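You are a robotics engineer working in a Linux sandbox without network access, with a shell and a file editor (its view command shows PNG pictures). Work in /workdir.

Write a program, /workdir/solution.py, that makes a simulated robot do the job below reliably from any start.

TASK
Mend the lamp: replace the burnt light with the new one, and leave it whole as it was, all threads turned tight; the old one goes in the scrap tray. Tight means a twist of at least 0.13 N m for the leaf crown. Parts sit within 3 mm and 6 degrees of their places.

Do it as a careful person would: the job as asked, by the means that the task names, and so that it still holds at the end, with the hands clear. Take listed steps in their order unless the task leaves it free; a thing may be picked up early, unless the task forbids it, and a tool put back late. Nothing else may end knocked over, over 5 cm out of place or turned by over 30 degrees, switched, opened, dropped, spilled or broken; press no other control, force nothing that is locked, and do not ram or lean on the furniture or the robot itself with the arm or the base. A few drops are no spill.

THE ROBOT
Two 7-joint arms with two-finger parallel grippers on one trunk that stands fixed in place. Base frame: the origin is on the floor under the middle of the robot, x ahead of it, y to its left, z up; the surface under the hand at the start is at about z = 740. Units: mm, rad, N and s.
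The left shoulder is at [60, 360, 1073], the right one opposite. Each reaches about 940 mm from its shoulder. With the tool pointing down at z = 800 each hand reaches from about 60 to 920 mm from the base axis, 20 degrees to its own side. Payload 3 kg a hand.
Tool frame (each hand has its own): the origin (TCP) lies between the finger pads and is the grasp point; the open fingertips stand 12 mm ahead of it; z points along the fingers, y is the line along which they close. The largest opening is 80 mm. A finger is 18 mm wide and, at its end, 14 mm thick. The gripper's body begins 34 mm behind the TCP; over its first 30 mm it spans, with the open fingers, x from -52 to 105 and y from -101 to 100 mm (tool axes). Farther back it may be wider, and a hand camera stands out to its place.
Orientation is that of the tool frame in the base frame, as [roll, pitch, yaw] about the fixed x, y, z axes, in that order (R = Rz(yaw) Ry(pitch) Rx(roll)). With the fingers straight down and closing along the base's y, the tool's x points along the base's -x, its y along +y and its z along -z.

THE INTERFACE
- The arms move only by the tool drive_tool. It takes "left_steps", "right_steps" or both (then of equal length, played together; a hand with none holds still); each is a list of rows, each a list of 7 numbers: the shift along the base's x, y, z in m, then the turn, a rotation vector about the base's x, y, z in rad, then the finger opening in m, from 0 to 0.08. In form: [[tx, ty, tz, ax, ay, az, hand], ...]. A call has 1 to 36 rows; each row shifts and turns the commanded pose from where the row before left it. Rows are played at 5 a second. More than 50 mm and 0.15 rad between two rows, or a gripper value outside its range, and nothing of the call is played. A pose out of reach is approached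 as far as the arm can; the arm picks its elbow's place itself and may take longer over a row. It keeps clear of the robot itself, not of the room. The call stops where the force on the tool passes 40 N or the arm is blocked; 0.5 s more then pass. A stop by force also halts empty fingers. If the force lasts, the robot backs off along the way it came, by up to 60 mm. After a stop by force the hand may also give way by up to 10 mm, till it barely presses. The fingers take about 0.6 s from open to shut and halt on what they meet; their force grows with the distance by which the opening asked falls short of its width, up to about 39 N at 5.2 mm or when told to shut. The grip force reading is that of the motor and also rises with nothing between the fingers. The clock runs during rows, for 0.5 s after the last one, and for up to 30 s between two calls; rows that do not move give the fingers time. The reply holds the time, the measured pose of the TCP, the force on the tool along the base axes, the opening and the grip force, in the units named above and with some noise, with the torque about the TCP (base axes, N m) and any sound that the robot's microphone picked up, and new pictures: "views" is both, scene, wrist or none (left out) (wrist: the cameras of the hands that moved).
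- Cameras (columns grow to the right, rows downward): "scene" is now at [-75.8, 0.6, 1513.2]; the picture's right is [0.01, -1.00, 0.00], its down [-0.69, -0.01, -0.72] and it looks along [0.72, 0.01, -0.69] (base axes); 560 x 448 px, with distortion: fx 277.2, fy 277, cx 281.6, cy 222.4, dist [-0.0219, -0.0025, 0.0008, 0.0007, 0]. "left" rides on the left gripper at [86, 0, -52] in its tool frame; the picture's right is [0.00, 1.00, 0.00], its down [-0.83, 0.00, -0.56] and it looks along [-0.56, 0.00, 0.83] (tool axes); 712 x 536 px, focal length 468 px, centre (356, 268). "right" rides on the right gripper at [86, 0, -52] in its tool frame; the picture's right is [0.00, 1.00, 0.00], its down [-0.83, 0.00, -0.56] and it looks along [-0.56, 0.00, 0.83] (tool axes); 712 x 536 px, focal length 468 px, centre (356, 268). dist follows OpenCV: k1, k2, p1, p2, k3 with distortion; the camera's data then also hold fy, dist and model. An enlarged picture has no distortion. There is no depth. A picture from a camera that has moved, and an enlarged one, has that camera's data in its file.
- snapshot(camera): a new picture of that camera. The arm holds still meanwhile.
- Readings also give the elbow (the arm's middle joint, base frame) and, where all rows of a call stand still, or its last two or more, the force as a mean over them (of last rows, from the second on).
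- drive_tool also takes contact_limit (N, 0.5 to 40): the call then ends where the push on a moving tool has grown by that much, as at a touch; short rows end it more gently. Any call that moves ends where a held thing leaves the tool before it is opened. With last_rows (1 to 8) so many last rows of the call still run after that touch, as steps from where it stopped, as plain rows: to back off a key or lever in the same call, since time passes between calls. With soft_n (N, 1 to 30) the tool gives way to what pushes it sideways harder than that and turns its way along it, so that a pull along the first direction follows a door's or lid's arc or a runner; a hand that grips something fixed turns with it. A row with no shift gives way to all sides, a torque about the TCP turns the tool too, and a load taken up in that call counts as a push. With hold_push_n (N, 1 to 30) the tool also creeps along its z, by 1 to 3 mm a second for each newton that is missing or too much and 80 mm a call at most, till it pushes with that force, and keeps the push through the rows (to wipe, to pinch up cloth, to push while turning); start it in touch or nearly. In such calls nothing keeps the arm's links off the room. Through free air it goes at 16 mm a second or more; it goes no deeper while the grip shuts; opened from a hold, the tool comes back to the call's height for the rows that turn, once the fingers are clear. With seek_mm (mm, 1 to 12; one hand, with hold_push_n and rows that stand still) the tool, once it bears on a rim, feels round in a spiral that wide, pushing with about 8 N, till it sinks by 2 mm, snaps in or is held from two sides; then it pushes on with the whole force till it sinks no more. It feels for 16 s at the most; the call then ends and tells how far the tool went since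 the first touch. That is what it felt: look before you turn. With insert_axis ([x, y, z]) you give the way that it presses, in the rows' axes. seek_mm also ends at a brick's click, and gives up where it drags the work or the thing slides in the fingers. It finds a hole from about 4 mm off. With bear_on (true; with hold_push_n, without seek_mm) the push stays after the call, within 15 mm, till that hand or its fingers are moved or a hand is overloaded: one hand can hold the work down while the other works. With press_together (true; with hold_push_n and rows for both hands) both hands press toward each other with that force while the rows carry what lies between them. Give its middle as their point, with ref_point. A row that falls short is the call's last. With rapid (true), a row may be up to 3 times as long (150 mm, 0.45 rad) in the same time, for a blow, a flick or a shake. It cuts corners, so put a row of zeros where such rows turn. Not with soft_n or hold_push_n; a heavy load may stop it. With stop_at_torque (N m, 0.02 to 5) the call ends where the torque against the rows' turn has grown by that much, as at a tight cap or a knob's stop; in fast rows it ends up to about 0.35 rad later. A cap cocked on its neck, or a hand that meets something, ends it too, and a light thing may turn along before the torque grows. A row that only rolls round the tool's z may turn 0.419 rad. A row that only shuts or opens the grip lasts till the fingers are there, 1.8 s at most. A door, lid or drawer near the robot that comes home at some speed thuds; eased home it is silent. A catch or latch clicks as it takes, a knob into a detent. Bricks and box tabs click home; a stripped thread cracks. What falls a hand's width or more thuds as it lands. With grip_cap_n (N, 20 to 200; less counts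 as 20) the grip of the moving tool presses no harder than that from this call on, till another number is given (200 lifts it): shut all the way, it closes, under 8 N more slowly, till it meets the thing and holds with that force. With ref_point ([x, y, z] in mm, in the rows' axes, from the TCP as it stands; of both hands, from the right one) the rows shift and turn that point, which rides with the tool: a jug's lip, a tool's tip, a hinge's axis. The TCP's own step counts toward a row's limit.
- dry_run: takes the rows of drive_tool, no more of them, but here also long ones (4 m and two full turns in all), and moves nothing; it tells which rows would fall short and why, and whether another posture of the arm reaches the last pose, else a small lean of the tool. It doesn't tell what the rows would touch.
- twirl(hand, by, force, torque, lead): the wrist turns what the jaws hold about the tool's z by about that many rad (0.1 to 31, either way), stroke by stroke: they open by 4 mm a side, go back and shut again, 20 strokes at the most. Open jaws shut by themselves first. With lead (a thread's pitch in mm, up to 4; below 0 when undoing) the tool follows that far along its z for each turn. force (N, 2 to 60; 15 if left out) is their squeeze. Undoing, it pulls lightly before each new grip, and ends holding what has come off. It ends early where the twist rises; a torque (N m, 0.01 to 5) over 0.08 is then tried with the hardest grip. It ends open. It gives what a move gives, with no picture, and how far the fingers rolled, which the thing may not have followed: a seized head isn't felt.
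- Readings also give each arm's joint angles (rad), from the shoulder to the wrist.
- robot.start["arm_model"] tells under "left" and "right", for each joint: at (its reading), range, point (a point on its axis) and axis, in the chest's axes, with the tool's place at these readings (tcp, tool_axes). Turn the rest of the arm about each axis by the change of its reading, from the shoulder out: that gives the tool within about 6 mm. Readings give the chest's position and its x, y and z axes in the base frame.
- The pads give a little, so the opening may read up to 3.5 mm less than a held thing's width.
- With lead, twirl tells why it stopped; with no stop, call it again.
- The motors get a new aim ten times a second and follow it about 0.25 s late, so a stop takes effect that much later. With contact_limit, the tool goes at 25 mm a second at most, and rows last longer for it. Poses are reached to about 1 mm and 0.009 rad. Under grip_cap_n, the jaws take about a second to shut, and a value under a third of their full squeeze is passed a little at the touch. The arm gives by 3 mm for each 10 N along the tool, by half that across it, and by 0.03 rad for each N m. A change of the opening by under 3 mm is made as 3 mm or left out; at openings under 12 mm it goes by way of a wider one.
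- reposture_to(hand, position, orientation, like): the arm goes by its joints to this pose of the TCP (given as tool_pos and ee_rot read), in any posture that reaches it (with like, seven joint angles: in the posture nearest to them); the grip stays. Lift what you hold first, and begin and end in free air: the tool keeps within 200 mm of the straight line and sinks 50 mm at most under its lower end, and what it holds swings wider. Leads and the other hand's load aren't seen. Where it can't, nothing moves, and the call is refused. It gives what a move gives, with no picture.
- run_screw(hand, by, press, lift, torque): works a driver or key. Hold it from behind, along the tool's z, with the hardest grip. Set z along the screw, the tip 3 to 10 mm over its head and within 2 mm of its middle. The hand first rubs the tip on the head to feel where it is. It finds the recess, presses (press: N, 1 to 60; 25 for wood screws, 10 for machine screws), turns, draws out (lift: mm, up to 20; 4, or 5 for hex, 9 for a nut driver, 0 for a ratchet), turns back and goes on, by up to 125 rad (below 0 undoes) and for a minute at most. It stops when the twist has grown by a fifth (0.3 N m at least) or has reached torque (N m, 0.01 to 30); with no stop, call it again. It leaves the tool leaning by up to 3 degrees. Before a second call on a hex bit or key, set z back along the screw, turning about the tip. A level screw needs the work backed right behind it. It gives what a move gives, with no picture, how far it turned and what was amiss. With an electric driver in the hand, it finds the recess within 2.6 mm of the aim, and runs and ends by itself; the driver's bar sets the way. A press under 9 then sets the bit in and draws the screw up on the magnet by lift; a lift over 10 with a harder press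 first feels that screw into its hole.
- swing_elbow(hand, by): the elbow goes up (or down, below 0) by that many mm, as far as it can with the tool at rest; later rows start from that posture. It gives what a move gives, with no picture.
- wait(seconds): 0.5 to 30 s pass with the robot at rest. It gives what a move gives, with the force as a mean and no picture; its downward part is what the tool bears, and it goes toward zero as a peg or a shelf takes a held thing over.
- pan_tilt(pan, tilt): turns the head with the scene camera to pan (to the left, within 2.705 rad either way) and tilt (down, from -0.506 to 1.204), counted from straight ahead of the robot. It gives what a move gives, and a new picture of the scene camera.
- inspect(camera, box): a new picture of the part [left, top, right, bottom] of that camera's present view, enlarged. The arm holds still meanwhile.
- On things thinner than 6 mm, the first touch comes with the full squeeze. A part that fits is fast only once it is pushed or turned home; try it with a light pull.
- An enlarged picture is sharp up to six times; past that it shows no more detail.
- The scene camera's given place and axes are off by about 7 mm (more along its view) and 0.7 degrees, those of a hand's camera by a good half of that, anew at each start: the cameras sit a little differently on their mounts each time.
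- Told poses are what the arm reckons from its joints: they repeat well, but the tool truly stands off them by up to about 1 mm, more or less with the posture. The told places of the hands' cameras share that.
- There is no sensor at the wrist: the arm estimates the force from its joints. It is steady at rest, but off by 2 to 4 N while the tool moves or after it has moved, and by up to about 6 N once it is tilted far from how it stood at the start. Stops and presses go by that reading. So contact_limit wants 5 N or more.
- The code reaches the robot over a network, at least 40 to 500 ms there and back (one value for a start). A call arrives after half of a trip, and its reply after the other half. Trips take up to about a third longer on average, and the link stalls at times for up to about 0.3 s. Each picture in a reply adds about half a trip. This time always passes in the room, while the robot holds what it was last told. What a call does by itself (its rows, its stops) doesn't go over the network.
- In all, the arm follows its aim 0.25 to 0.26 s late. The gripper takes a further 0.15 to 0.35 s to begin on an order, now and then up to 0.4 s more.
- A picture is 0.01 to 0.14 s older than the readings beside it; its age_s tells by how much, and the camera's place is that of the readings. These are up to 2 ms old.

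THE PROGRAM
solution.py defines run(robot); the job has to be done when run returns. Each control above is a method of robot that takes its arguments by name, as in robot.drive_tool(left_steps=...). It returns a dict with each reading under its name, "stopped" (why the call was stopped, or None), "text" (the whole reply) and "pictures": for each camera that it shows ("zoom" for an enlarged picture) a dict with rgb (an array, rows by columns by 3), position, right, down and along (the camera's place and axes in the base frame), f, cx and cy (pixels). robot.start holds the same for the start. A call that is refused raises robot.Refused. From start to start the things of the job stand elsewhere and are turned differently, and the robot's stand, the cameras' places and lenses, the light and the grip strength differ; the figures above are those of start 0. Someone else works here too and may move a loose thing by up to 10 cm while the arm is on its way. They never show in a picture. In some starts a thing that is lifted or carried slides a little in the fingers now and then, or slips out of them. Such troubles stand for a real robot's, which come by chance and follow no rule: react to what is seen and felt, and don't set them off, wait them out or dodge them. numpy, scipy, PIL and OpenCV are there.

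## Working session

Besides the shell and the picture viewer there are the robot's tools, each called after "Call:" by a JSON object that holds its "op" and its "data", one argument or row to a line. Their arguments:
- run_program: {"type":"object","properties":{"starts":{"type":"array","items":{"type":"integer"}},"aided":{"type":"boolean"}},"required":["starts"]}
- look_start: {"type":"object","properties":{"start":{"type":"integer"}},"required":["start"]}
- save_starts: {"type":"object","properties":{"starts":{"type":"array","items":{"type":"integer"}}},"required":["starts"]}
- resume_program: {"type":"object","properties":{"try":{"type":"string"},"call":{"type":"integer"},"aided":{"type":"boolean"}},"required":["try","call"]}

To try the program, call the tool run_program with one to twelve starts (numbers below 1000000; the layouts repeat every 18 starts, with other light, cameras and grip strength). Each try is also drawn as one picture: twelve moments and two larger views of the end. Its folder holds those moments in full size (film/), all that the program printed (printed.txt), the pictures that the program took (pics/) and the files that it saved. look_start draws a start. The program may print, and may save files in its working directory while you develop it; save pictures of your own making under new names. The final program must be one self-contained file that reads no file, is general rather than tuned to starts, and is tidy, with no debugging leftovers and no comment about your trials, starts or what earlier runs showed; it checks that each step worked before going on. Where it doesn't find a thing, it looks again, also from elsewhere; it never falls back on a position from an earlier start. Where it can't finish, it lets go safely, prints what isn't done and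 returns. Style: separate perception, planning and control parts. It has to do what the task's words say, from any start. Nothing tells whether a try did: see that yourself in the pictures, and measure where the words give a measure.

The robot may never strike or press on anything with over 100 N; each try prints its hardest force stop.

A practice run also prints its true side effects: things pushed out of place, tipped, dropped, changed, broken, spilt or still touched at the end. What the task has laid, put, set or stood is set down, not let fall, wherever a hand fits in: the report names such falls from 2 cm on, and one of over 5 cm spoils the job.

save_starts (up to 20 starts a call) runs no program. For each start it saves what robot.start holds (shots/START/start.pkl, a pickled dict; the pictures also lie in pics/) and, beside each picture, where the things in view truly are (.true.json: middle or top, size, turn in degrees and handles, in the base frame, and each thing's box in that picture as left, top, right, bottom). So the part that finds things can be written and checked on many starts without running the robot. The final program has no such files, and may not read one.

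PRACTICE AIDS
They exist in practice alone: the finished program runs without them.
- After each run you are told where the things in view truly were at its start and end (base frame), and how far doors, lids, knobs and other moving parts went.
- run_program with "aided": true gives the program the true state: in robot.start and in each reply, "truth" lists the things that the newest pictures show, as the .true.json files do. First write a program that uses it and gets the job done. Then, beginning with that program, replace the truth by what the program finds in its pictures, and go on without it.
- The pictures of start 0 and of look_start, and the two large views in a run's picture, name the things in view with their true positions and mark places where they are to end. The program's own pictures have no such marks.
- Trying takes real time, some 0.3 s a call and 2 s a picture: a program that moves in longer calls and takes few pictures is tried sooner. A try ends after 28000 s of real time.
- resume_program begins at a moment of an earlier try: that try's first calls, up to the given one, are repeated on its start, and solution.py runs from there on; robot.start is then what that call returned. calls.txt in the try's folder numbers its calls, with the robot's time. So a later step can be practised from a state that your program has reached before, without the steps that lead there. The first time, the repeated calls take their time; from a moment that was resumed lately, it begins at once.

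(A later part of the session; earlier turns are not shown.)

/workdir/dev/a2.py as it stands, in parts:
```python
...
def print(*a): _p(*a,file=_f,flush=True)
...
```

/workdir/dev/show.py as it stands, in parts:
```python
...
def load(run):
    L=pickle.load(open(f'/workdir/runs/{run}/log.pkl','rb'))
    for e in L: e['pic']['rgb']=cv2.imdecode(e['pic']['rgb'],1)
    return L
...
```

View /workdir/pics/m.png

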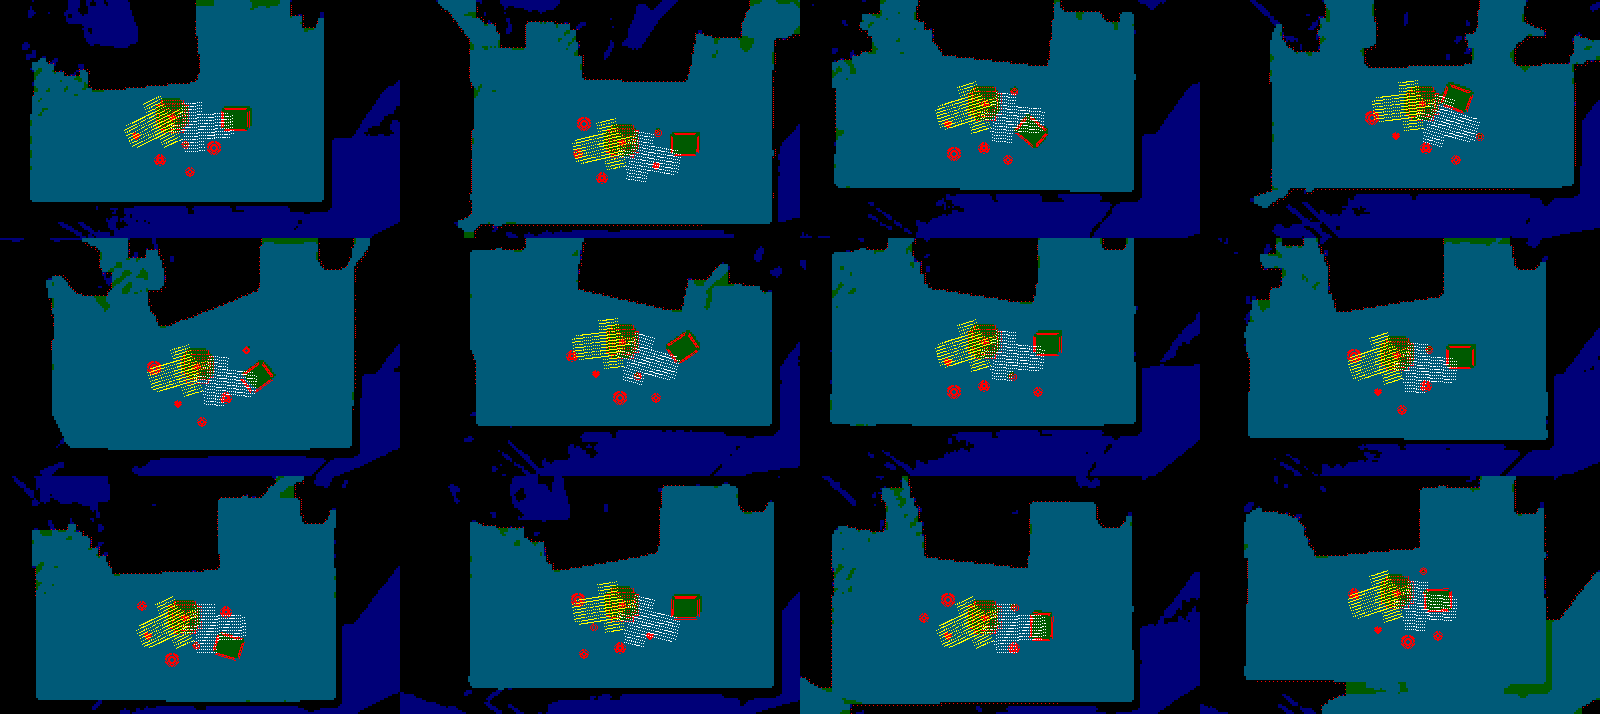

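View /workdir/start0/pics/000_scene.png

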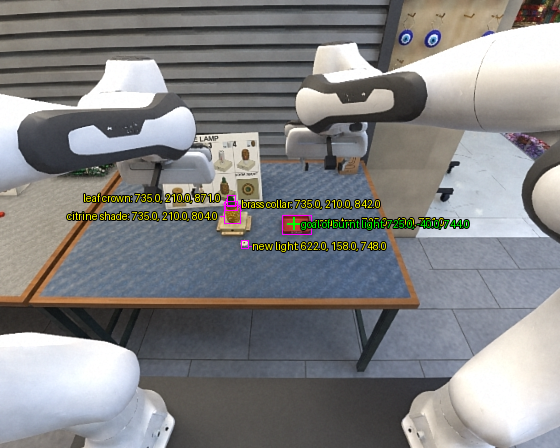

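```bash
cd /workdir && sed -n '/^pair/,$p' runs/009_start0/log.txt | cut -c1-210 | head -190
```

```text
pair (1.0, array([7.35087599e+02, 2.12998721e+02, 7.85000000e+02, 4.68318531e+00,
       7.20000000e-01]), array([687.08565594, 179.38602225, 782.        ,  -4.74159265,
         0.8       ]), np.float64(114.541743728867), np.float64(42.75079302694667), np.float64(0.6455230339121609), np.float64(0.2216889583613737), 0, 1)
149.3 l go [734.7, 349.4, 929.7, 2.569, 0.683] F [-0.5, -2.6, 0.9] M [0.18, 0.11, -0.29] gap 50.4 0.0 ['left hand out of reach, approached as far as the arm can: row 24 (row 24: the arm is stretched; short by 8
150.2 l go [733.5, 348.1, 929.8, 2.582, 0.681] F [-0.8, -2.6, 1.3] M [0.11, 0.09, -0.22] gap 50.4 0.0 ['left hand out of reach, approached as far as the arm can: row 1 (row 1: the arm is stretched; short by 7.0
151.1 l go [732.9, 347.1, 929.1, 2.591, 0.681] F [-1.1, -2.5, 1.2] M [0.27, 0.09, -0.33] gap 50.4 0.1 ['left hand out of reach, approached as far as the arm can: row 1 (row 1: the arm is stretched; short by 4.0
152.1 l go [731.7, 346.3, 927.9, 2.608, 0.681] F [-0.2, -1.8, 0.1] M [0.14, 0.19, -0.24] gap 50.4 0.0 ['left hand out of reach, approached as far as the arm can: row 1 (row 1: the arm is stretched; short by 4.0
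153.2 l settle [730.7, 312.8, 891.5, 2.608, 0.676] F [0.2, -1.6, 0.4] M [0.15, 0.3, -0.09] gap 50.4 0.0 ['left hand out of reach, approached as far as the arm can: row 2 (row 2: the arm is stretched; short by 3
154.3 l settle [728.7, 299.8, 877.8, 2.609, 0.676] F [-1.0, -1.9, 0.2] M [0.07, 0.13, -0.18] gap 50.4 0.2 ['left hand out of reach, approached as far as the arm can: row 1 (row 1: the arm is stretched; short by
155.1 l settle [727.8, 292.8, 869.7, 2.608, 0.676] F [-1.0, -2.3, 0.9] M [0.05, 0.09, -0.29] gap 50.4 0.0 ['left hand out of reach, approached as far as the arm can: row 1 (row 1: the arm is stretched; short by
155.9 l settle [726.2, 285.3, 861.8, 2.608, 0.677] F [-0.9, -2.2, 2.0] M [0.08, 0.15, -0.16] gap 50.4 0.0 ['left hand out of reach, approached as far as the arm can: row 1 (row 1: the arm is stretched; short by
162.9 r go [681.4, 81.0, 961.5, -4.742, 0.798] F [0.3, 0.6, -1.9] M [0.28, 0.13, 0.12] gap 80.0 0.0 ['right hand out of reach, approached as far as the arm can: row 28 (row 28: the arm would meet the other arm;
163.8 r go [681.0, 83.2, 957.7, -4.742, 0.796] F [0.8, 0.6, -1.3] M [0.24, 0.14, 0.18] gap 80.0 0.0 ['right hand out of reach, approached as far as the arm can: row 1 (row 1: the arm would meet the other arm; s
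166.6 r shift [681.0, 82.8, 943.9, -4.742, 0.798] F [0.8, 1.1, -0.5] M [0.14, 0.1, 0.3] gap 80.0 0.0 
167.4 r bear [681.4, 85.5, 941.3, -4.743, 0.796] F [0.9, 0.4, -0.3] M [0.09, 0.25, 0.21] gap 80.0 0.0 ['right_still pressing with: 25', "right hand out of reach, approached as far as the arm can: row 1 (row 1: 
168.3 l grip [726.4, 285.4, 862.1, 2.608, 0.676] F [-1.8, -2.5, 0.6] M [0.34, 0.19, -0.35] gap 10.5 0.0 ['right_still pressing with: 25', 'stops so far: 1', 'stopped in row 1 (left hand): the arm was blocked (a
   T marble lamp foot [735.0, 210.0, 800.0] -90.0 0 [740.0, 859.0]
   T burnt light [735.0, 210.0, 776.0] -90.0 0 [768.0, 783.0]
169.7 l pull [726.4, 285.6, 862.6, 2.608, 0.676] F [-0.2, -2.1, 0.9] M [0.05, 0.23, -0.23] gap 0.0 30.6 ['right_still pressing with: 25', 'the left forearm leant on something, up to 9 N', 'stops so far: 1']
     holder [681.0, 95.1, 931.9] [-1.2, -3.5, 0.3]
170.9 l pull [726.2, 285.5, 864.1, 2.608, 0.673] F [-0.9, -1.7, 0.3] M [0.1, 0.23, -0.27] gap 0.0 30.0 ['right_still pressing with: 25', 'the left forearm leant on something, up to 6 N', 'stops so far: 1']
     holder [681.1, 95.1, 931.7] [-0.6, -2.3, -0.3]
172.1 l pull [726.2, 285.7, 865.1, 2.608, 0.676] F [-1.0, -1.8, 0.1] M [0.03, 0.19, -0.27] gap 0.0 30.4 ['right_still pressing with: 25', 'stops so far: 1']
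     holder [681.1, 95.2, 931.9] [-0.3, -2.1, 0.0]
173.2 l pull [726.2, 285.7, 866.0, 2.608, 0.676] F [-0.8, -1.9, -0.1] M [0.11, 0.2, -0.21] gap 0.0 30.5 ['right_still pressing with: 25', 'the left forearm leant on something, up to 4 N', 'stops so far: 1']
     holder [681.0, 95.3, 931.6] [-0.1, -1.4, -0.2]
174.4 l pull [726.1, 285.7, 867.1, 2.608, 0.676] F [-1.0, -1.5, 0.1] M [0.19, 0.16, -0.26] gap 0.0 30.6 ['right_still pressing with: 25', 'stops so far: 1']
     holder [681.1, 95.3, 931.5] [0.2, -0.9, -0.3]
175.6 l pull [726.3, 285.8, 868.0, 2.608, 0.676] F [-0.6, -1.7, -0.2] M [0.13, 0.22, -0.28] gap 0.0 30.4 ['right_still pressing with: 25', 'stops so far: 1']
     holder [681.1, 95.4, 931.4] [0.5, -0.5, -0.5]
176.8 l pull [726.1, 285.8, 869.1, 2.608, 0.676] F [-0.4, -1.8, 0.2] M [0.11, 0.2, -0.35] gap 0.0 30.3 ['right_still pressing with: 25', 'stops so far: 1']
     holder [681.1, 95.5, 931.4] [0.7, 0.0, -0.5]
177.9 l pull [726.1, 284.7, 870.1, 2.607, 0.674] F [-0.1, -1.4, 0.2] M [0.13, 0.2, -0.16] gap 0.0 29.5 ['right_still pressing with: 25', 'stops so far: 1']
     holder [681.2, 95.7, 931.1] [0.4, -0.9, -1.3]
179.1 l pull [726.1, 284.9, 871.2, 2.608, 0.676] F [-0.3, -1.5, 0.3] M [0.1, 0.23, -0.22] gap 0.0 30.2 ['right_still pressing with: 25', 'stops so far: 1']
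     holder [681.2, 95.8, 931.5] [0.4, -0.9, -0.2]
180.2 l pull [726.3, 284.6, 872.2, 2.608, 0.676] F [-0.5, -1.4, 0.4] M [0.08, 0.2, -0.33] gap 0.0 30.6 ['right_still pressing with: 25', 'stops so far: 1']
     holder [681.2, 95.9, 931.2] [0.8, -0.2, -0.7]
181.4 l pull [726.2, 284.9, 873.3, 2.608, 0.676] F [-0.5, -1.8, -0.4] M [0.14, 0.15, -0.34] gap 0.0 30.6 ['right_still pressing with: 25', 'stops so far: 1']
     holder [681.2, 96.0, 931.2] [1.0, 0.4, -0.6]
182.6 l pull [726.2, 284.8, 874.3, 2.608, 0.676] F [-1.0, -1.7, -0.4] M [0.16, 0.13, -0.24] gap 0.0 30.6 ['right_still pressing with: 25', 'stops so far: 1']
     holder [681.2, 96.1, 931.1] [1.1, 0.6, -0.7]
   T marble lamp foot [735.0, 210.0, 800.0] -90.0 0 [740.0, 859.0]
   T burnt light [735.0, 210.0, 776.0] -90.0 0 [768.0, 783.0]
183.8 l shift [726.1, 285.4, 889.2, 2.607, 0.674] F [-1.4, -2.2, 0.6] M [0.12, 0.12, -0.33] gap 0.0 30.0 ['right_still pressing with: 25', 'stops so far: 1']
187.4 r go [684.0, 99.7, 831.4, -4.743, 0.805] F [-0.4, 0.5, -0.1] M [0.17, 0.08, 0.05] gap 80.0 0.1 ['stops so far: 1']
188.6 r go [684.9, 90.9, 942.8, -4.742, 0.803] F [0.7, 0.9, -1.0] M [0.18, 0.15, 0.18] gap 80.0 0.0 ['right hand out of reach, approached as far as the arm can: row 3 (row 3: the arm would meet the other arm; s
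189.3 l shift [725.9, 285.7, 889.1, 2.608, 0.676] F [-1.1, -3.0, 0.7] M [0.18, 0.02, -0.32] gap 0.0 30.8 ['stops so far: 1']
   T marble lamp foot [735.0, 211.0, 800.0] -90.0 0 [740.0, 859.0]
   T burnt light [735.0, 211.0, 776.0] -90.0 0 [768.0, 783.0]
190.2 l go [725.9, 285.7, 889.1, 2.608, 0.676] F [-0.9, -2.9, 0.7] M [0.17, 0.03, -0.31] gap 0.0 30.2 ['left hand out of reach, approached as far as the arm can: row 1 (row 1: the arm would meet the other arm; 
   T scrap tray [725.0, -40.0, 751.0] -90.0 0 [740.0, 762.0]
191.1 l go [725.9, 285.7, 889.1, 2.608, 0.676] F [-1.0, -3.0, 0.6] M [0.19, 0.03, -0.32] gap 0.0 30.9 ['left hand out of reach, approached as far as the arm can: row 1 (row 1: the arm would meet the other arm; 
   T burnt light [735.0, 211.0, 776.0] -90.0 0 [768.0, 783.0]
192.0 l settle [725.9, 285.6, 889.1, 2.608, 0.676] F [-1.0, -2.9, 0.6] M [0.19, 0.03, -0.31] gap 0.0 30.7 ['left hand out of reach, approached as far as the arm can: row 1 (row 1: the arm would meet the other a
192.8 l settle [725.9, 285.7, 889.1, 2.608, 0.676] F [-1.0, -2.7, 0.8] M [0.17, 0.02, -0.3] gap 0.0 30.3 ['left hand out of reach, approached as far as the arm can: row 1 (row 1: the arm would meet the other ar
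193.5 l settle [725.9, 285.7, 889.1, 2.608, 0.676] F [-0.7, -3.0, 0.8] M [0.18, 0.03, -0.31] gap 0.0 30.1 ['left hand out of reach, approached as far as the arm can: row 1 (row 1: the arm would meet the other a
194.3 l settle [725.9, 285.7, 889.1, 2.608, 0.676] F [-1.0, -2.9, 0.9] M [0.17, 0.01, -0.31] gap 0.0 30.2 ['left hand out of reach, approached as far as the arm can: row 1 (row 1: the arm would meet the other a
196.6 l touch [725.7, 285.8, 876.8, 2.608, 0.676] F [-0.6, -2.4, 1.7] M [0.18, 0.18, -0.34] gap 0.0 30.8 ['stops so far: 1']
198.0 l grip [725.7, 285.8, 876.7, 2.608, 0.676] F [-0.7, -2.6, 1.9] M [0.19, 0.15, -0.35] gap 43.9 0.1 ['stops so far: 1']
198.9 l shift [723.8, 286.6, 925.8, 2.608, 0.676] F [-1.3, -2.2, 0.0] M [0.15, 0.13, -0.29] gap 43.9 0.1 ['stops so far: 1']
   T burnt light [735.0, 211.0, 776.0] -90.0 0 [768.0, 783.0]
202.6 l go [699.5, 252.7, 931.0, 1.892, 0.668] F [-1.2, -1.4, 0.2] M [0.18, 0.16, -0.05] gap 51.9 0.1 ['left hand out of reach, approached as far as the arm can: row 7 (row 7: the arm would meet the other arm; 
   T new light [622.0, 158.0, 748.0] 0.0 0 [740.0, 755.0]
203.5 l go [699.6, 252.6, 930.8, 1.894, 0.668] F [-1.1, -1.3, 0.2] M [0.18, 0.17, -0.04] gap 51.9 0.0 ['left hand out of reach, approached as far as the arm can: row 1 (row 1: the arm would meet the other arm; 
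204.3 l go [699.6, 252.6, 930.8, 1.894, 0.668] F [-1.3, -1.2, 0.2] M [0.17, 0.15, -0.05] gap 51.9 0.1 ['left hand out of reach, approached as far as the arm can: row 1 (row 1: the arm would meet the other arm; 
205.0 l settle [699.6, 252.6, 930.8, 1.894, 0.668] F [-1.1, -1.4, 0.2] M [0.18, 0.16, -0.05] gap 51.9 0.1 ['left hand out of reach, approached as far as the arm can: row 1 (row 1: the arm would meet the other a
205.8 l settle [699.6, 252.6, 930.8, 1.894, 0.668] F [-1.2, -1.3, 0.2] M [0.17, 0.16, -0.04] gap 51.9 0.0 ['left hand out of reach, approached as far as the arm can: row 1 (row 1: the arm would meet the other a
206.6 l settle [699.6, 252.6, 930.8, 1.894, 0.668] F [-1.3, -1.4, 0.0] M [0.19, 0.15, -0.05] gap 51.9 0.1 ['left hand out of reach, approached as far as the arm can: row 1 (row 1: the arm would meet the other a
207.3 l settle [699.6, 252.6, 930.8, 1.894, 0.668] F [-1.2, -1.4, 0.3] M [0.17, 0.15, -0.05] gap 51.9 0.1 ['left hand out of reach, approached as far as the arm can: row 1 (row 1: the arm would meet the other a
209.2 l grip [699.6, 252.6, 930.8, 1.894, 0.668] F [-1.2, -1.3, 0.3] M [0.17, 0.15, -0.05] gap 0.0 30.6 ['stops so far: 1']
   T new light [622.0, 158.0, 748.0] 0.0 0 [740.0, 755.0]
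211.3 l shift [699.5, 252.9, 980.8, 1.894, 0.667] F [-1.2, -1.3, 0.5] M [0.2, 0.09, -0.18] gap 0.0 30.0 ['stops so far: 1']
   T new light [622.0, 158.0, 748.0] 0.0 0 [740.0, 755.0]
213.3 l go [773.4, 287.8, 1064.0, 1.896, 0.667] F [-0.6, -1.2, 0.2] M [0.24, 0.1, -0.1] gap 0.0 30.7 ['left hand out of reach, approached as far as the arm can: row 5 (row 5: the arm is stretched; short by 42.0
214.4 l settle [774.1, 288.6, 1063.6, 1.895, 0.667] F [-0.5, -1.6, -0.1] M [0.15, 0.19, -0.03] gap 0.0 30.5 ['left hand out of reach, approached as far as the arm can: row 1 (row 1: the arm is stretched; short 
215.3 l settle [774.0, 288.5, 1063.7, 1.895, 0.667] F [-1.5, -1.6, -0.1] M [0.23, 0.05, -0.13] gap 0.0 30.8 ['left hand out of reach, approached as far as the arm can: row 1 (row 1: the arm is stretched; short 
216.3 l settle [774.8, 289.8, 1063.3, 1.894, 0.667] F [-2.1, -2.8, 1.6] M [0.28, 0.11, -0.17] gap 0.0 30.5 ['left hand out of reach, approached as far as the arm can: row 1 (row 1: the arm is stretched; short b
217.2 l settle [774.6, 290.6, 1063.0, 1.895, 0.667] F [-1.8, -2.6, 1.6] M [0.27, 0.04, -0.11] gap 0.0 30.1 ['left hand out of reach, approached as far as the arm can: row 1 (row 1: the arm is stretched; short b
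   T new light [622.0, 158.0, 748.0] 0.0 0 [740.0, 755.0]
219.7 l enter [775.0, 290.3, 1044.7, 1.895, 0.667] F [-0.1, -1.8, 0.7] M [0.2, 0.08, -0.02] gap 0.0 30.7 ['stops so far: 1']
226.2 l seat [774.4, 290.7, 954.5, 1.895, 0.667] F [-0.8, -1.1, 1.9] M [0.07, 0.08, -0.08] gap 0.0 30.3 ['stops so far: 1']
   T new light [622.0, 158.0, 748.0] 0.0 0 [740.0, 755.0]
227.9 l push [774.8, 290.4, 954.2, 1.895, 0.667] F [-0.2, -0.9, 1.0] M [-0.01, 0.23, -0.19] gap 0.0 30.2 ['stops so far: 1']
229.1 l push [774.9, 290.4, 954.3, 1.895, 0.667] F [-0.2, -1.0, 1.0] M [0.0, 0.22, -0.19] gap 0.0 30.5 ['stops so far: 1']
230.3 l push [774.9, 290.4, 954.2, 1.895, 0.667] F [-0.3, -1.0, 1.0] M [0.0, 0.21, -0.19] gap 0.0 30.3 ['stops so far: 1']
231.4 l push [774.8, 290.4, 954.2, 1.895, 0.667] F [-0.1, -1.0, 0.9] M [0.01, 0.23, -0.19] gap 0.0 30.6 ['stops so far: 1']
232.6 l push [774.8, 290.4, 954.2, 1.895, 0.667] F [-0.3, -1.0, 1.0] M [0.01, 0.22, -0.2] gap 0.0 29.9 ['stops so far: 1']
233.8 l push [774.9, 290.4, 954.2, 1.895, 0.667] F [-0.3, -1.0, 0.8] M [0.02, 0.23, -0.2] gap 0.0 30.1 ['stops so far: 1']
234.9 l push [774.9, 290.4, 954.2, 1.895, 0.667] F [-0.2, -1.0, 1.2] M [-0.01, 0.22, -0.19] gap 0.0 30.4 ['stops so far: 1']
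236.1 l push [774.9, 290.4, 954.2, 1.895, 0.667] F [-0.2, -0.9, 1.0] M [-0.01, 0.23, -0.19] gap 0.0 30.3 ['stops so far: 1']
237.2 l push [774.8, 290.4, 954.2, 1.895, 0.667] F [-0.1, -1.1, 1.1] M [0.01, 0.23, -0.19] gap 0.0 30.8 ['stops so far: 1']
   T new light [622.0, 158.0, 748.0] 0.0 0 [740.0, 755.0]
238.1 l go [774.8, 290.4, 954.2, 1.895, 0.667] F [-0.1, -0.8, 0.9] M [0.0, 0.23, -0.18] gap 0.0 30.4 ['left hand out of reach, approached as far as the arm can: row 1 (row 1: the arm would meet the other arm; s
239.3 l grip [774.8, 290.4, 954.3, 1.895, 0.667] F [-0.2, -0.9, 0.9] M [0.01, 0.23, -0.19] gap 44.3 0.1 ['stops so far: 1']
240.7 l go [775.2, 290.2, 1003.9, 1.895, 0.667] F [-2.1, -2.2, 0.1] M [0.18, -0.02, -0.19] gap 44.3 0.1 ['stops so far: 1']
   T new light [622.0, 158.0, 748.0] 0.0 0 [740.0, 755.0]
245.2 l go [741.0, 524.9, 849.4, -0.219, 0.639] F [-0.7, 0.5, 1.8] M [0.19, 0.15, -0.01] gap 58.4 0.0 ['stops so far: 1']
   T frosted diffuser [743.0, 525.0, 770.0] -93.0 0 [740.0, 801.0]
248.1 l go [741.5, 526.6, 798.2, -0.22, 0.641] F [0.5, 0.3, 1.8] M [0.27, 0.15, 0.1] gap 58.4 0.0 ['stops so far: 1']
248.8 l settle [741.4, 526.1, 799.6, -0.219, 0.64] F [0.6, 1.0, 1.3] M [0.19, 0.16, 0.17] gap 58.4 0.0 ['stops so far: 1']
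250.1 l grip [741.3, 526.3, 799.1, -0.221, 0.641] F [0.5, 1.0, 1.2] M [0.18, 0.11, 0.17] gap 33.4 38.9 ['stops so far: 1']
   T frosted diffuser [743.0, 526.0, 771.0] -92.0 1 [740.0, 801.0]
252.2 l shift [740.9, 526.1, 849.3, -0.221, 0.641] F [0.2, 0.5, -0.4] M [0.21, 0.07, 0.13] gap 33.4 39.2 ['stops so far: 1']
   T frosted diffuser [742.0, 526.0, 821.0] -92.0 1 [790.0, 852.0]
255.2 l go [732.4, 210.2, 926.6, -0.226, 0.64] F [0.0, 1.3, 0.6] M [0.07, 0.04, 0.11] gap 33.4 39.1 ['stops so far: 1']
256.0 l settle [732.1, 211.7, 927.6, -0.224, 0.64] F [-0.5, 0.9, 0.1] M [0.08, -0.01, 0.14] gap 33.4 39.4 ['stops so far: 1']
256.7 l settle [732.2, 211.0, 926.4, -0.226, 0.64] F [-0.3, 1.1, 0.4] M [0.12, 0.07, 0.05] gap 33.4 38.8 ['stops so far: 1']
   T frosted diffuser [733.0, 211.0, 898.0] -92.0 0 [868.0, 929.0]
259.2 l enter [732.5, 210.8, 909.0, -0.226, 0.64] F [0.0, 0.2, -0.3] M [0.22, -0.01, 0.23] gap 33.4 39.1 ['stops so far: 1']
265.6 l seat [732.6, 211.1, 826.8, -0.225, 0.64] F [-0.1, 1.2, 4.8] M [0.16, 0.11, 0.13] gap 33.4 38.6 ['stops so far: 1']
   T frosted diffuser [734.0, 211.0, 799.0] -92.0 0 [768.0, 829.0]
267.3 l grip [732.5, 211.2, 826.7, -0.224, 0.641] F [-0.3, 0.8, 0.1] M [0.12, 0.05, 0.13] gap 50.4 0.1 ['stops so far: 1']
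268.6 l go [732.4, 210.7, 877.4, -0.225, 0.642] F [0.3, 0.4, 0.0] M [0.17, 0.06, 0.15] gap 50.4 0.0 ['stops so far: 1']
   T frosted diffuser [734.0, 211.0, 798.0] -92.0 0 [768.0, 829.0]
270.9 l go [759.7, 377.7, 848.4, -0.217, 0.642] F [-0.4, 0.2, -0.3] M [0.16, 0.0, 0.13] gap 78.3 0.0 ['stops so far: 1']
   T citrine shade [760.0, 378.0, 776.0] -93.0 0 [740.0, 812.0]
MOVED citrine shade
272.6 l go [758.4, 378.6, 848.6, -0.218, 0.642] F [0.2, 1.0, -0.4] M [0.27, -0.03, 0.18] gap 78.3 0.1 ['stops so far: 1']
   T citrine shade [760.0, 378.0, 776.0] -93.0 0 [740.0, 812.0]
275.5 l go [758.5, 378.6, 797.2, -0.218, 0.641] F [0.3, 0.7, -0.2] M [0.29, 0.05, 0.16] gap 78.3 0.1 ['stops so far: 1']
277.5 l grip [758.5, 378.9, 797.3, -0.217, 0.639] F [-0.2, 0.7, -0.3] M [0.31, 0.06, 0.21] gap 54.4 38.8 ['stops so far: 1']
   T citrine shade [760.0, 379.0, 776.0] -93.0 0 [740.0, 812.0]
279.6 l shift [758.3, 378.7, 847.2, -0.217, 0.639] F [-0.1, 1.0, -2.9] M [0.18, -0.13, 0.03] gap 54.4 39.0 ['stops so far: 1']
   T citrine shade [760.0, 379.0, 826.0] -93.0 1 [790.0, 862.0]
282.5 l go [733.9, 211.3, 925.5, -0.216, 0.637] F [0.0, 0.7, -1.6] M [0.18, 0.06, 0.14] gap 54.4 38.8 ['stops so far: 1']
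284.1 l settle [733.7, 210.2, 925.2, -0.216, 0.637] F [0.0, 1.0, -1.6] M [0.07, -0.02, 0.07] gap 54.4 39.3 ['stops so far: 1']
284.8 l settle [733.1, 211.2, 924.5, -0.216, 0.637] F [0.0, 0.6, -1.6] M [0.12, -0.08, 0.23] gap 54.4 38.6 ['stops so far: 1']
   T citrine shade [734.0, 211.0, 904.0] -93.0 0 [868.0, 940.0]
287.3 l enter [733.6, 211.3, 907.2, -0.216, 0.637] F [-1.2, 0.0, -1.8] M [0.32, -0.13, 0.14] gap 54.4 39.0 ['stops so far: 1']
293.7 l seat [733.5, 211.2, 824.9, -0.219, 0.638] F [-0.2, 0.9, 3.2] M [0.21, -0.06, 0.21] gap 54.4 39.0 ['stops so far: 1']
   T citrine shade [735.0, 211.0, 804.0] -93.0 0 [768.0, 840.0]
295.4 l grip [733.4, 211.1, 824.9, -0.219, 0.638] F [-0.2, 0.8, 0.6] M [0.15, -0.08, 0.2] gap 70.3 0.1 ['stops so far: 1']
296.7 l go [733.0, 211.1, 878.1, -0.218, 0.639] F [0.0, -0.2, 0.5] M [0.19, 0.05, 0.19] gap 70.3 0.0 ['stops so far: 1']
   T citrine shade [735.0, 211.0, 804.0] -92.0 0 [768.0, 840.0]
299.6 l go [648.7, 424.5, 807.9, -0.217, 0.639] F [-0.7, 0.3, -0.2] M [0.12, -0.11, 0.19] gap 66.4 0.2 ['stops so far: 1']
   T brass collar [649.0, 425.0, 747.0] -90.0 0 [740.0, 754.0]
302.4 l go [648.1, 424.8, 758.1, -0.216, 0.639] F [-0.6, 0.8, -0.6] M [0.17, -0.12, 0.2] gap 66.4 0.2 ['stops so far: 1']
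303.2 l settle [648.1, 424.7, 758.1, -0.216, 0.639] F [-0.6, 0.4, -0.6] M [0.19, -0.12, 0.22] gap 66.4 0.0 ['stops so far: 1']
304.0 l settle [649.4, 423.7, 757.9, -0.216, 0.639] F [-0.8, 1.4, -0.4] M [0.16, -0.16, 0.09] gap 66.4 0.1 ['stops so far: 1']
304.7 l settle [648.2, 424.7, 757.8, -0.216, 0.639] F [-0.4, 1.1, -0.8] M [0.13, -0.04, 0.15] gap 66.4 0.0 ['stops so far: 1']
306.7 l grip [648.2, 424.6, 757.8, -0.216, 0.639] F [-0.4, 1.2, -0.7] M [0.12, -0.02, 0.15] gap 41.6 39.3 ['stops so far: 1']
   T brass collar [649.0, 425.0, 747.0] -90.0 0 [740.0, 754.0]
308.8 l shift [648.4, 425.1, 807.7, -0.217, 0.638] F [-0.3, 0.2, -1.3] M [0.2, 0.04, 0.17] gap 41.6 38.9 ['stops so far: 1']
   T brass collar [649.0, 425.0, 797.0] -90.0 0 [790.0, 804.0]
311.4 l go [733.8, 209.4, 885.8, -0.218, 0.637] F [0.3, 1.5, -1.0] M [0.24, 0.05, 0.06] gap 41.6 38.4 ['stops so far: 1']
312.1 l settle [733.9, 210.7, 885.6, -0.216, 0.637] F [0.6, 1.7, -0.9] M [0.21, 0.11, 0.08] gap 41.6 38.7 ['stops so far: 1']
   T brass collar [735.0, 211.0, 875.0] -90.0 0 [867.0, 882.0]
314.6 l enter [733.8, 210.9, 867.8, -0.216, 0.637] F [-0.4, 0.8, -0.2] M [0.13, 0.02, 0.31] gap 41.6 38.9 ['stops so far: 1']
316.5 l seat [733.2, 210.3, 855.2, -0.217, 0.637] F [0.1, 1.5, 1.1] M [0.2, 0.18, 0.14] gap 41.6 39.0 ['stops so far: 1', "stopped in row 6 (left hand): the force on the tool changed by as much as was asked; th
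   T brass collar [734.0, 210.0, 844.0] -90.0 0 [837.0, 852.0]
317.8 l grip [733.2, 210.2, 855.1, -0.217, 0.637] F [-0.2, 1.1, 0.9] M [0.2, 0.17, 0.13] gap 57.5 0.1 ['stops so far: 1']
319.2 l go [733.1, 210.5, 904.8, -0.216, 0.637] F [0.0, 0.7, -0.7] M [0.2, -0.07, 0.1] gap 57.5 0.1 ['stops so far: 1']
   T brass collar [734.0, 210.0, 842.0] -90.0 0 [835.0, 849.0]
327.1 l go [586.8, 302.3, 930.4, 4.351, 0.019] F [-0.7, -1.2, 1.1] M [0.31, 0.02, 0.02] gap 50.6 0.0 ['stops so far: 1']
328.4 l go [582.0, 304.9, 807.4, 4.485, 0.007] F [0.0, 1.2, 0.3] M [-0.08, 0.02, 0.04] gap 50.6 0.1 ['stops so far: 1']
   T leaf crown [582.0, 306.0, 762.0] -47.0 0 [740.0, 785.0]
331.3 l go [582.3, 303.8, 756.7, 4.484, -0.002] F [-0.5, -1.2, -0.8] M [0.19, 0.1, 0.08] gap 50.6 0.1 ['stops so far: 1']
332.1 l settle [582.3, 305.3, 756.8, 4.484, -0.004] F [0.2, -1.2, -1.0] M [0.28, 0.13, -0.01] gap 50.6 0.1 ['stops so far: 1']
333.6 l grip [582.4, 305.4, 756.8, 4.478, -0.004] F [-0.1, -1.1, -1.0] M [0.29, 0.11, -0.03] gap 26.7 38.9 ['stops so far: 1']
   T leaf crown [582.0, 306.0, 763.0] -47.0 0 [740.0, 785.0]
335.7 l shift [582.6, 305.7, 807.0, 4.478, -0.004] F [0.2, 0.1, -0.6] M [0.05, 0.09, 0.02] gap 26.7 38.8 ['stops so far: 1']
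   T leaf crown [583.0, 306.0, 813.0] -47.0 0 [790.0, 835.0]
338.1 l go [735.1, 209.7, 884.8, 4.478, -0.004] F [-0.6, -0.8, -0.1] M [0.19, 0.11, 0.07] gap 26.7 38.9 ['stops so far: 1']
   T leaf crown [735.0, 210.0, 890.0] -47.0 0 [868.0, 913.0]
340.6 l enter [734.1, 210.4, 870.1, 4.478, -0.004] F [-1.6, -0.5, 0.8] M [0.22, 0.09, -0.01] gap 26.7 39.3 ['stops so far: 1', "stopped in row 9 (left hand): the force on the tool changed by as much as was aske
   T leaf crown [735.0, 211.0, 875.0] -47.0 0 [853.0, 898.0]
345.5 l stroke [734.3, 210.4, 869.3, -0.316, -0.003] F [1.1, 0.7, 0.7] M [0.06, 0.19, -0.02] gap 26.7 38.8 ['stops so far: 1']
349.0 l back [735.0, 210.6, 869.0, 4.482, -0.003] F [-0.4, -0.6, -0.4] M [0.1, 0.17, 0.18] gap 39.7 0.1 ['stops so far: 1']
352.6 l stroke [735.1, 210.0, 867.4, -0.321, -0.003] F [-1.4, -0.4, -0.1] M [0.28, 0.03, -0.01] gap 26.2 38.9 ['stops so far: 1']
356.3 l back [734.8, 209.8, 867.7, 4.482, -0.002] F [-1.6, -0.8, 0.1] M [0.09, 0.01, 0.11] gap 40.1 0.0 ['stops so far: 1']
359.9 l stroke [734.7, 210.1, 867.1, -0.321, -0.002] F [-2.4, -2.3, 2.8] M [0.28, 0.02, -0.02] gap 25.8 39.3 ['stops so far: 1']
363.6 l back [734.9, 209.3, 866.7, 4.48, -0.002] F [0.4, -1.3, 0.2] M [0.24, 0.2, 0.01] gap 39.9 0.0 ['stops so far: 1']
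369.0 l stroke [734.4, 210.1, 865.8, -0.321, -0.002] F [-0.8, -0.1, 2.0] M [0.07, 0.12, 0.04] gap 26.0 39.4 ['stops so far: 1']
372.5 l back [735.0, 209.7, 865.7, 4.484, -0.004] F [-1.4, -0.1, 0.3] M [0.07, -0.03, 0.11] gap 40.1 0.1 ['stops so far: 1']
376.1 l stroke [734.3, 210.2, 864.2, -0.326, -0.003] F [-4.1, -1.3, -0.4] M [0.21, -0.02, 0.01] gap 26.2 39.4 ['stops so far: 1']
380.0 l back [734.8, 209.6, 864.3, 4.487, -0.005] F [0.4, -2.2, 0.6] M [0.34, 0.12, 0.01] gap 40.3 0.1 ['stops so far: 1']
   T leaf crown [735.0, 210.0, 872.0] 18.0 0 [849.0, 894.0]
395.3 l twirl [734.4, 210.2, 863.5, 3.035, 0.0] F [-0.5, -0.8, 0.3] M [0.21, 0.04, 0.15] gap 41.8 0.0 ['stops so far: 1', 'fingers rolled: 1.117', 'strokes: 3', 'stopped: the twist at the wrist rose to the torq
   T citrine shade [736.0, 210.0, 804.0] -93.0 0 [768.0, 840.0]
   T brass collar [735.0, 210.0, 842.0] -91.0 0 [835.0, 849.0]
   T new light [622.0, 158.0, 748.0] 0.0 0 [740.0, 755.0]
   T leaf crown [735.0, 210.0, 871.0] -80.0 0 [849.0, 894.0]
   T scrap tray [725.0, -40.0, 751.0] -90.0 0 [740.0, 762.0]
   T marble lamp foot [735.0, 210.0, 800.0] -91.0 0 [740.0, 859.0]
   T pineapple lamp leaflet [944.0, 321.0, 873.0] -85.0 0 [740.0, 1005.0]
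   T frosted diffuser [734.0, 211.0, 798.0] -92.0 0 [768.0, 829.0]
   T burnt light [735.0, 210.0, 776.0] -91.0 0 [768.0, 783.0]
396.4 l shift [734.2, 210.2, 933.6, 3.035, 0.0] F [1.0, -0.9, -0.7] M [0.16, 0.23, 0.03] gap 59.8 0.0 ['stops so far: 1']
```

```bash
cd /workdir && ls runs/009_start0 runs/009_start0/film; head -30 runs/009_start0/calls.txt | cut -c1-200; python - <<'E'
import pickle
S=pickle.load(open('shots/0/start.pkl','rb'))
print(S.keys()); import pprint; pprint.pprint(S['arm_model']['left']); print({k:v for k,v in S['pictures']['left'].items() if k!='rgb'})
E
```

```text
runs/009_start0:
calls.txt
film
film.png
log.pkl
log.txt
pics
printed.txt
solution.py

runs/009_start0/film:
00_0s.png
01_27s.png
02_48s.png
03_82s.png
04_100s.png
05_127s.png
06_152s.png
07_191s.png
08_226s.png
09_280s.png
10_328s.png
11_397s.png
1 3.2 s drive_tool
2 5.0 s drive_tool
3 5.0 s snapshot
4 6.4 s drive_tool
5 6.5 s snapshot
6 7.9 s drive_tool
7 8.0 s snapshot
8 9.7 s drive_tool
9 9.8 s snapshot
10 11.5 s drive_tool
11 11.5 s snapshot
12 13.3 s drive_tool
13 13.4 s snapshot
14 15.2 s drive_tool
15 16.0 s drive_tool
16 16.0 s snapshot
17 19.6 s drive_tool
18 23.1 s drive_tool
19 26.8 s drive_tool
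20 30.1 s drive_tool
21 33.5 s drive_tool
22 37.1 s drive_tool
23 40.6 s drive_tool
24 44.5 s drive_tool
25 48.1 s drive_tool
26 51.5 s drive_tool
27 55.0 s drive_tool
28 58.4 s drive_tool
29 58.4 s snapshot
30 69.0 s twirl
dict_keys(['stopped', 'text', 'clock', 'left_tool_pos', 'left_ee_rot', 'left_wrist_force', 'left_moment', 'left_finger_gap', 'left_grip_force', 'left_joint angles', 'left_elbow', 'right_tool_pos', 'right_ee_rot', 'right_wrist_force', 'right_moment', 'right_finger_gap', 'right_grip_force', 'right_joint angles', 'right_elbow', 'chest position', 'chest axes', 'head pan, tilt', 'pictures', 'arm_model'])
{'at': [0.09687, -0.51958, 0.12933, 2.42723, 0.06807, 1.23098, 0.18692],
 'axis': [[0.0, 0.0, -1.0],
          [0.0967, 0.9953, 0.0],
          [0.4942, -0.048, -0.868],
          [0.2073, 0.9762, 0.064],
          [-0.9265, 0.1749, 0.3333],
          [0.1855, 0.9827, 0.0],
          [-0.0001, 0.0, 1.0]],
 'point': [[60.0, 360.0, 0.0],
           [60.0, 360.0, 0.0],
           [-96.2, 375.2, 274.3],
           [-26.5, 357.7, 314.9],
           [355.2, 280.0, 264.5],
           [355.2, 280.0, 264.5],
           [441.6, 263.6, 157.5]],
 'range': [[-2.86234, 2.86234],
           [-1.72788, 1.72788],
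           [-2.86234, 2.86234],
           [0.10472, 3.03687],
           [-2.86234, 2.86234],
           [-0.57596, 3.12414],
           [-3.64774, 2.07694]],
 'slides': [False, False, False, False, False, False, False],
 'tcp': [441.7, 263.6, 57.5],
 'tool_axes': [[-1.0, -0.0003, -0.0001],
               [-0.0003, 1.0, 0.0],
               [0.0001, 0.0, -1.0]]}
{'position': array([ 355.3,  263.7, 1183.6]), 'right': array([ 6.e-04,  1.e+00, -1.e-03]), 'down': array([8.273e-01, 1.000e-04, 5.618e-01]), 'along': array([ 0.5618, -0.0011, -0.8273]), 'f': 467.7, 'cx': 356.0, 'cy': 268.0, 'age_s': 0.022}
```

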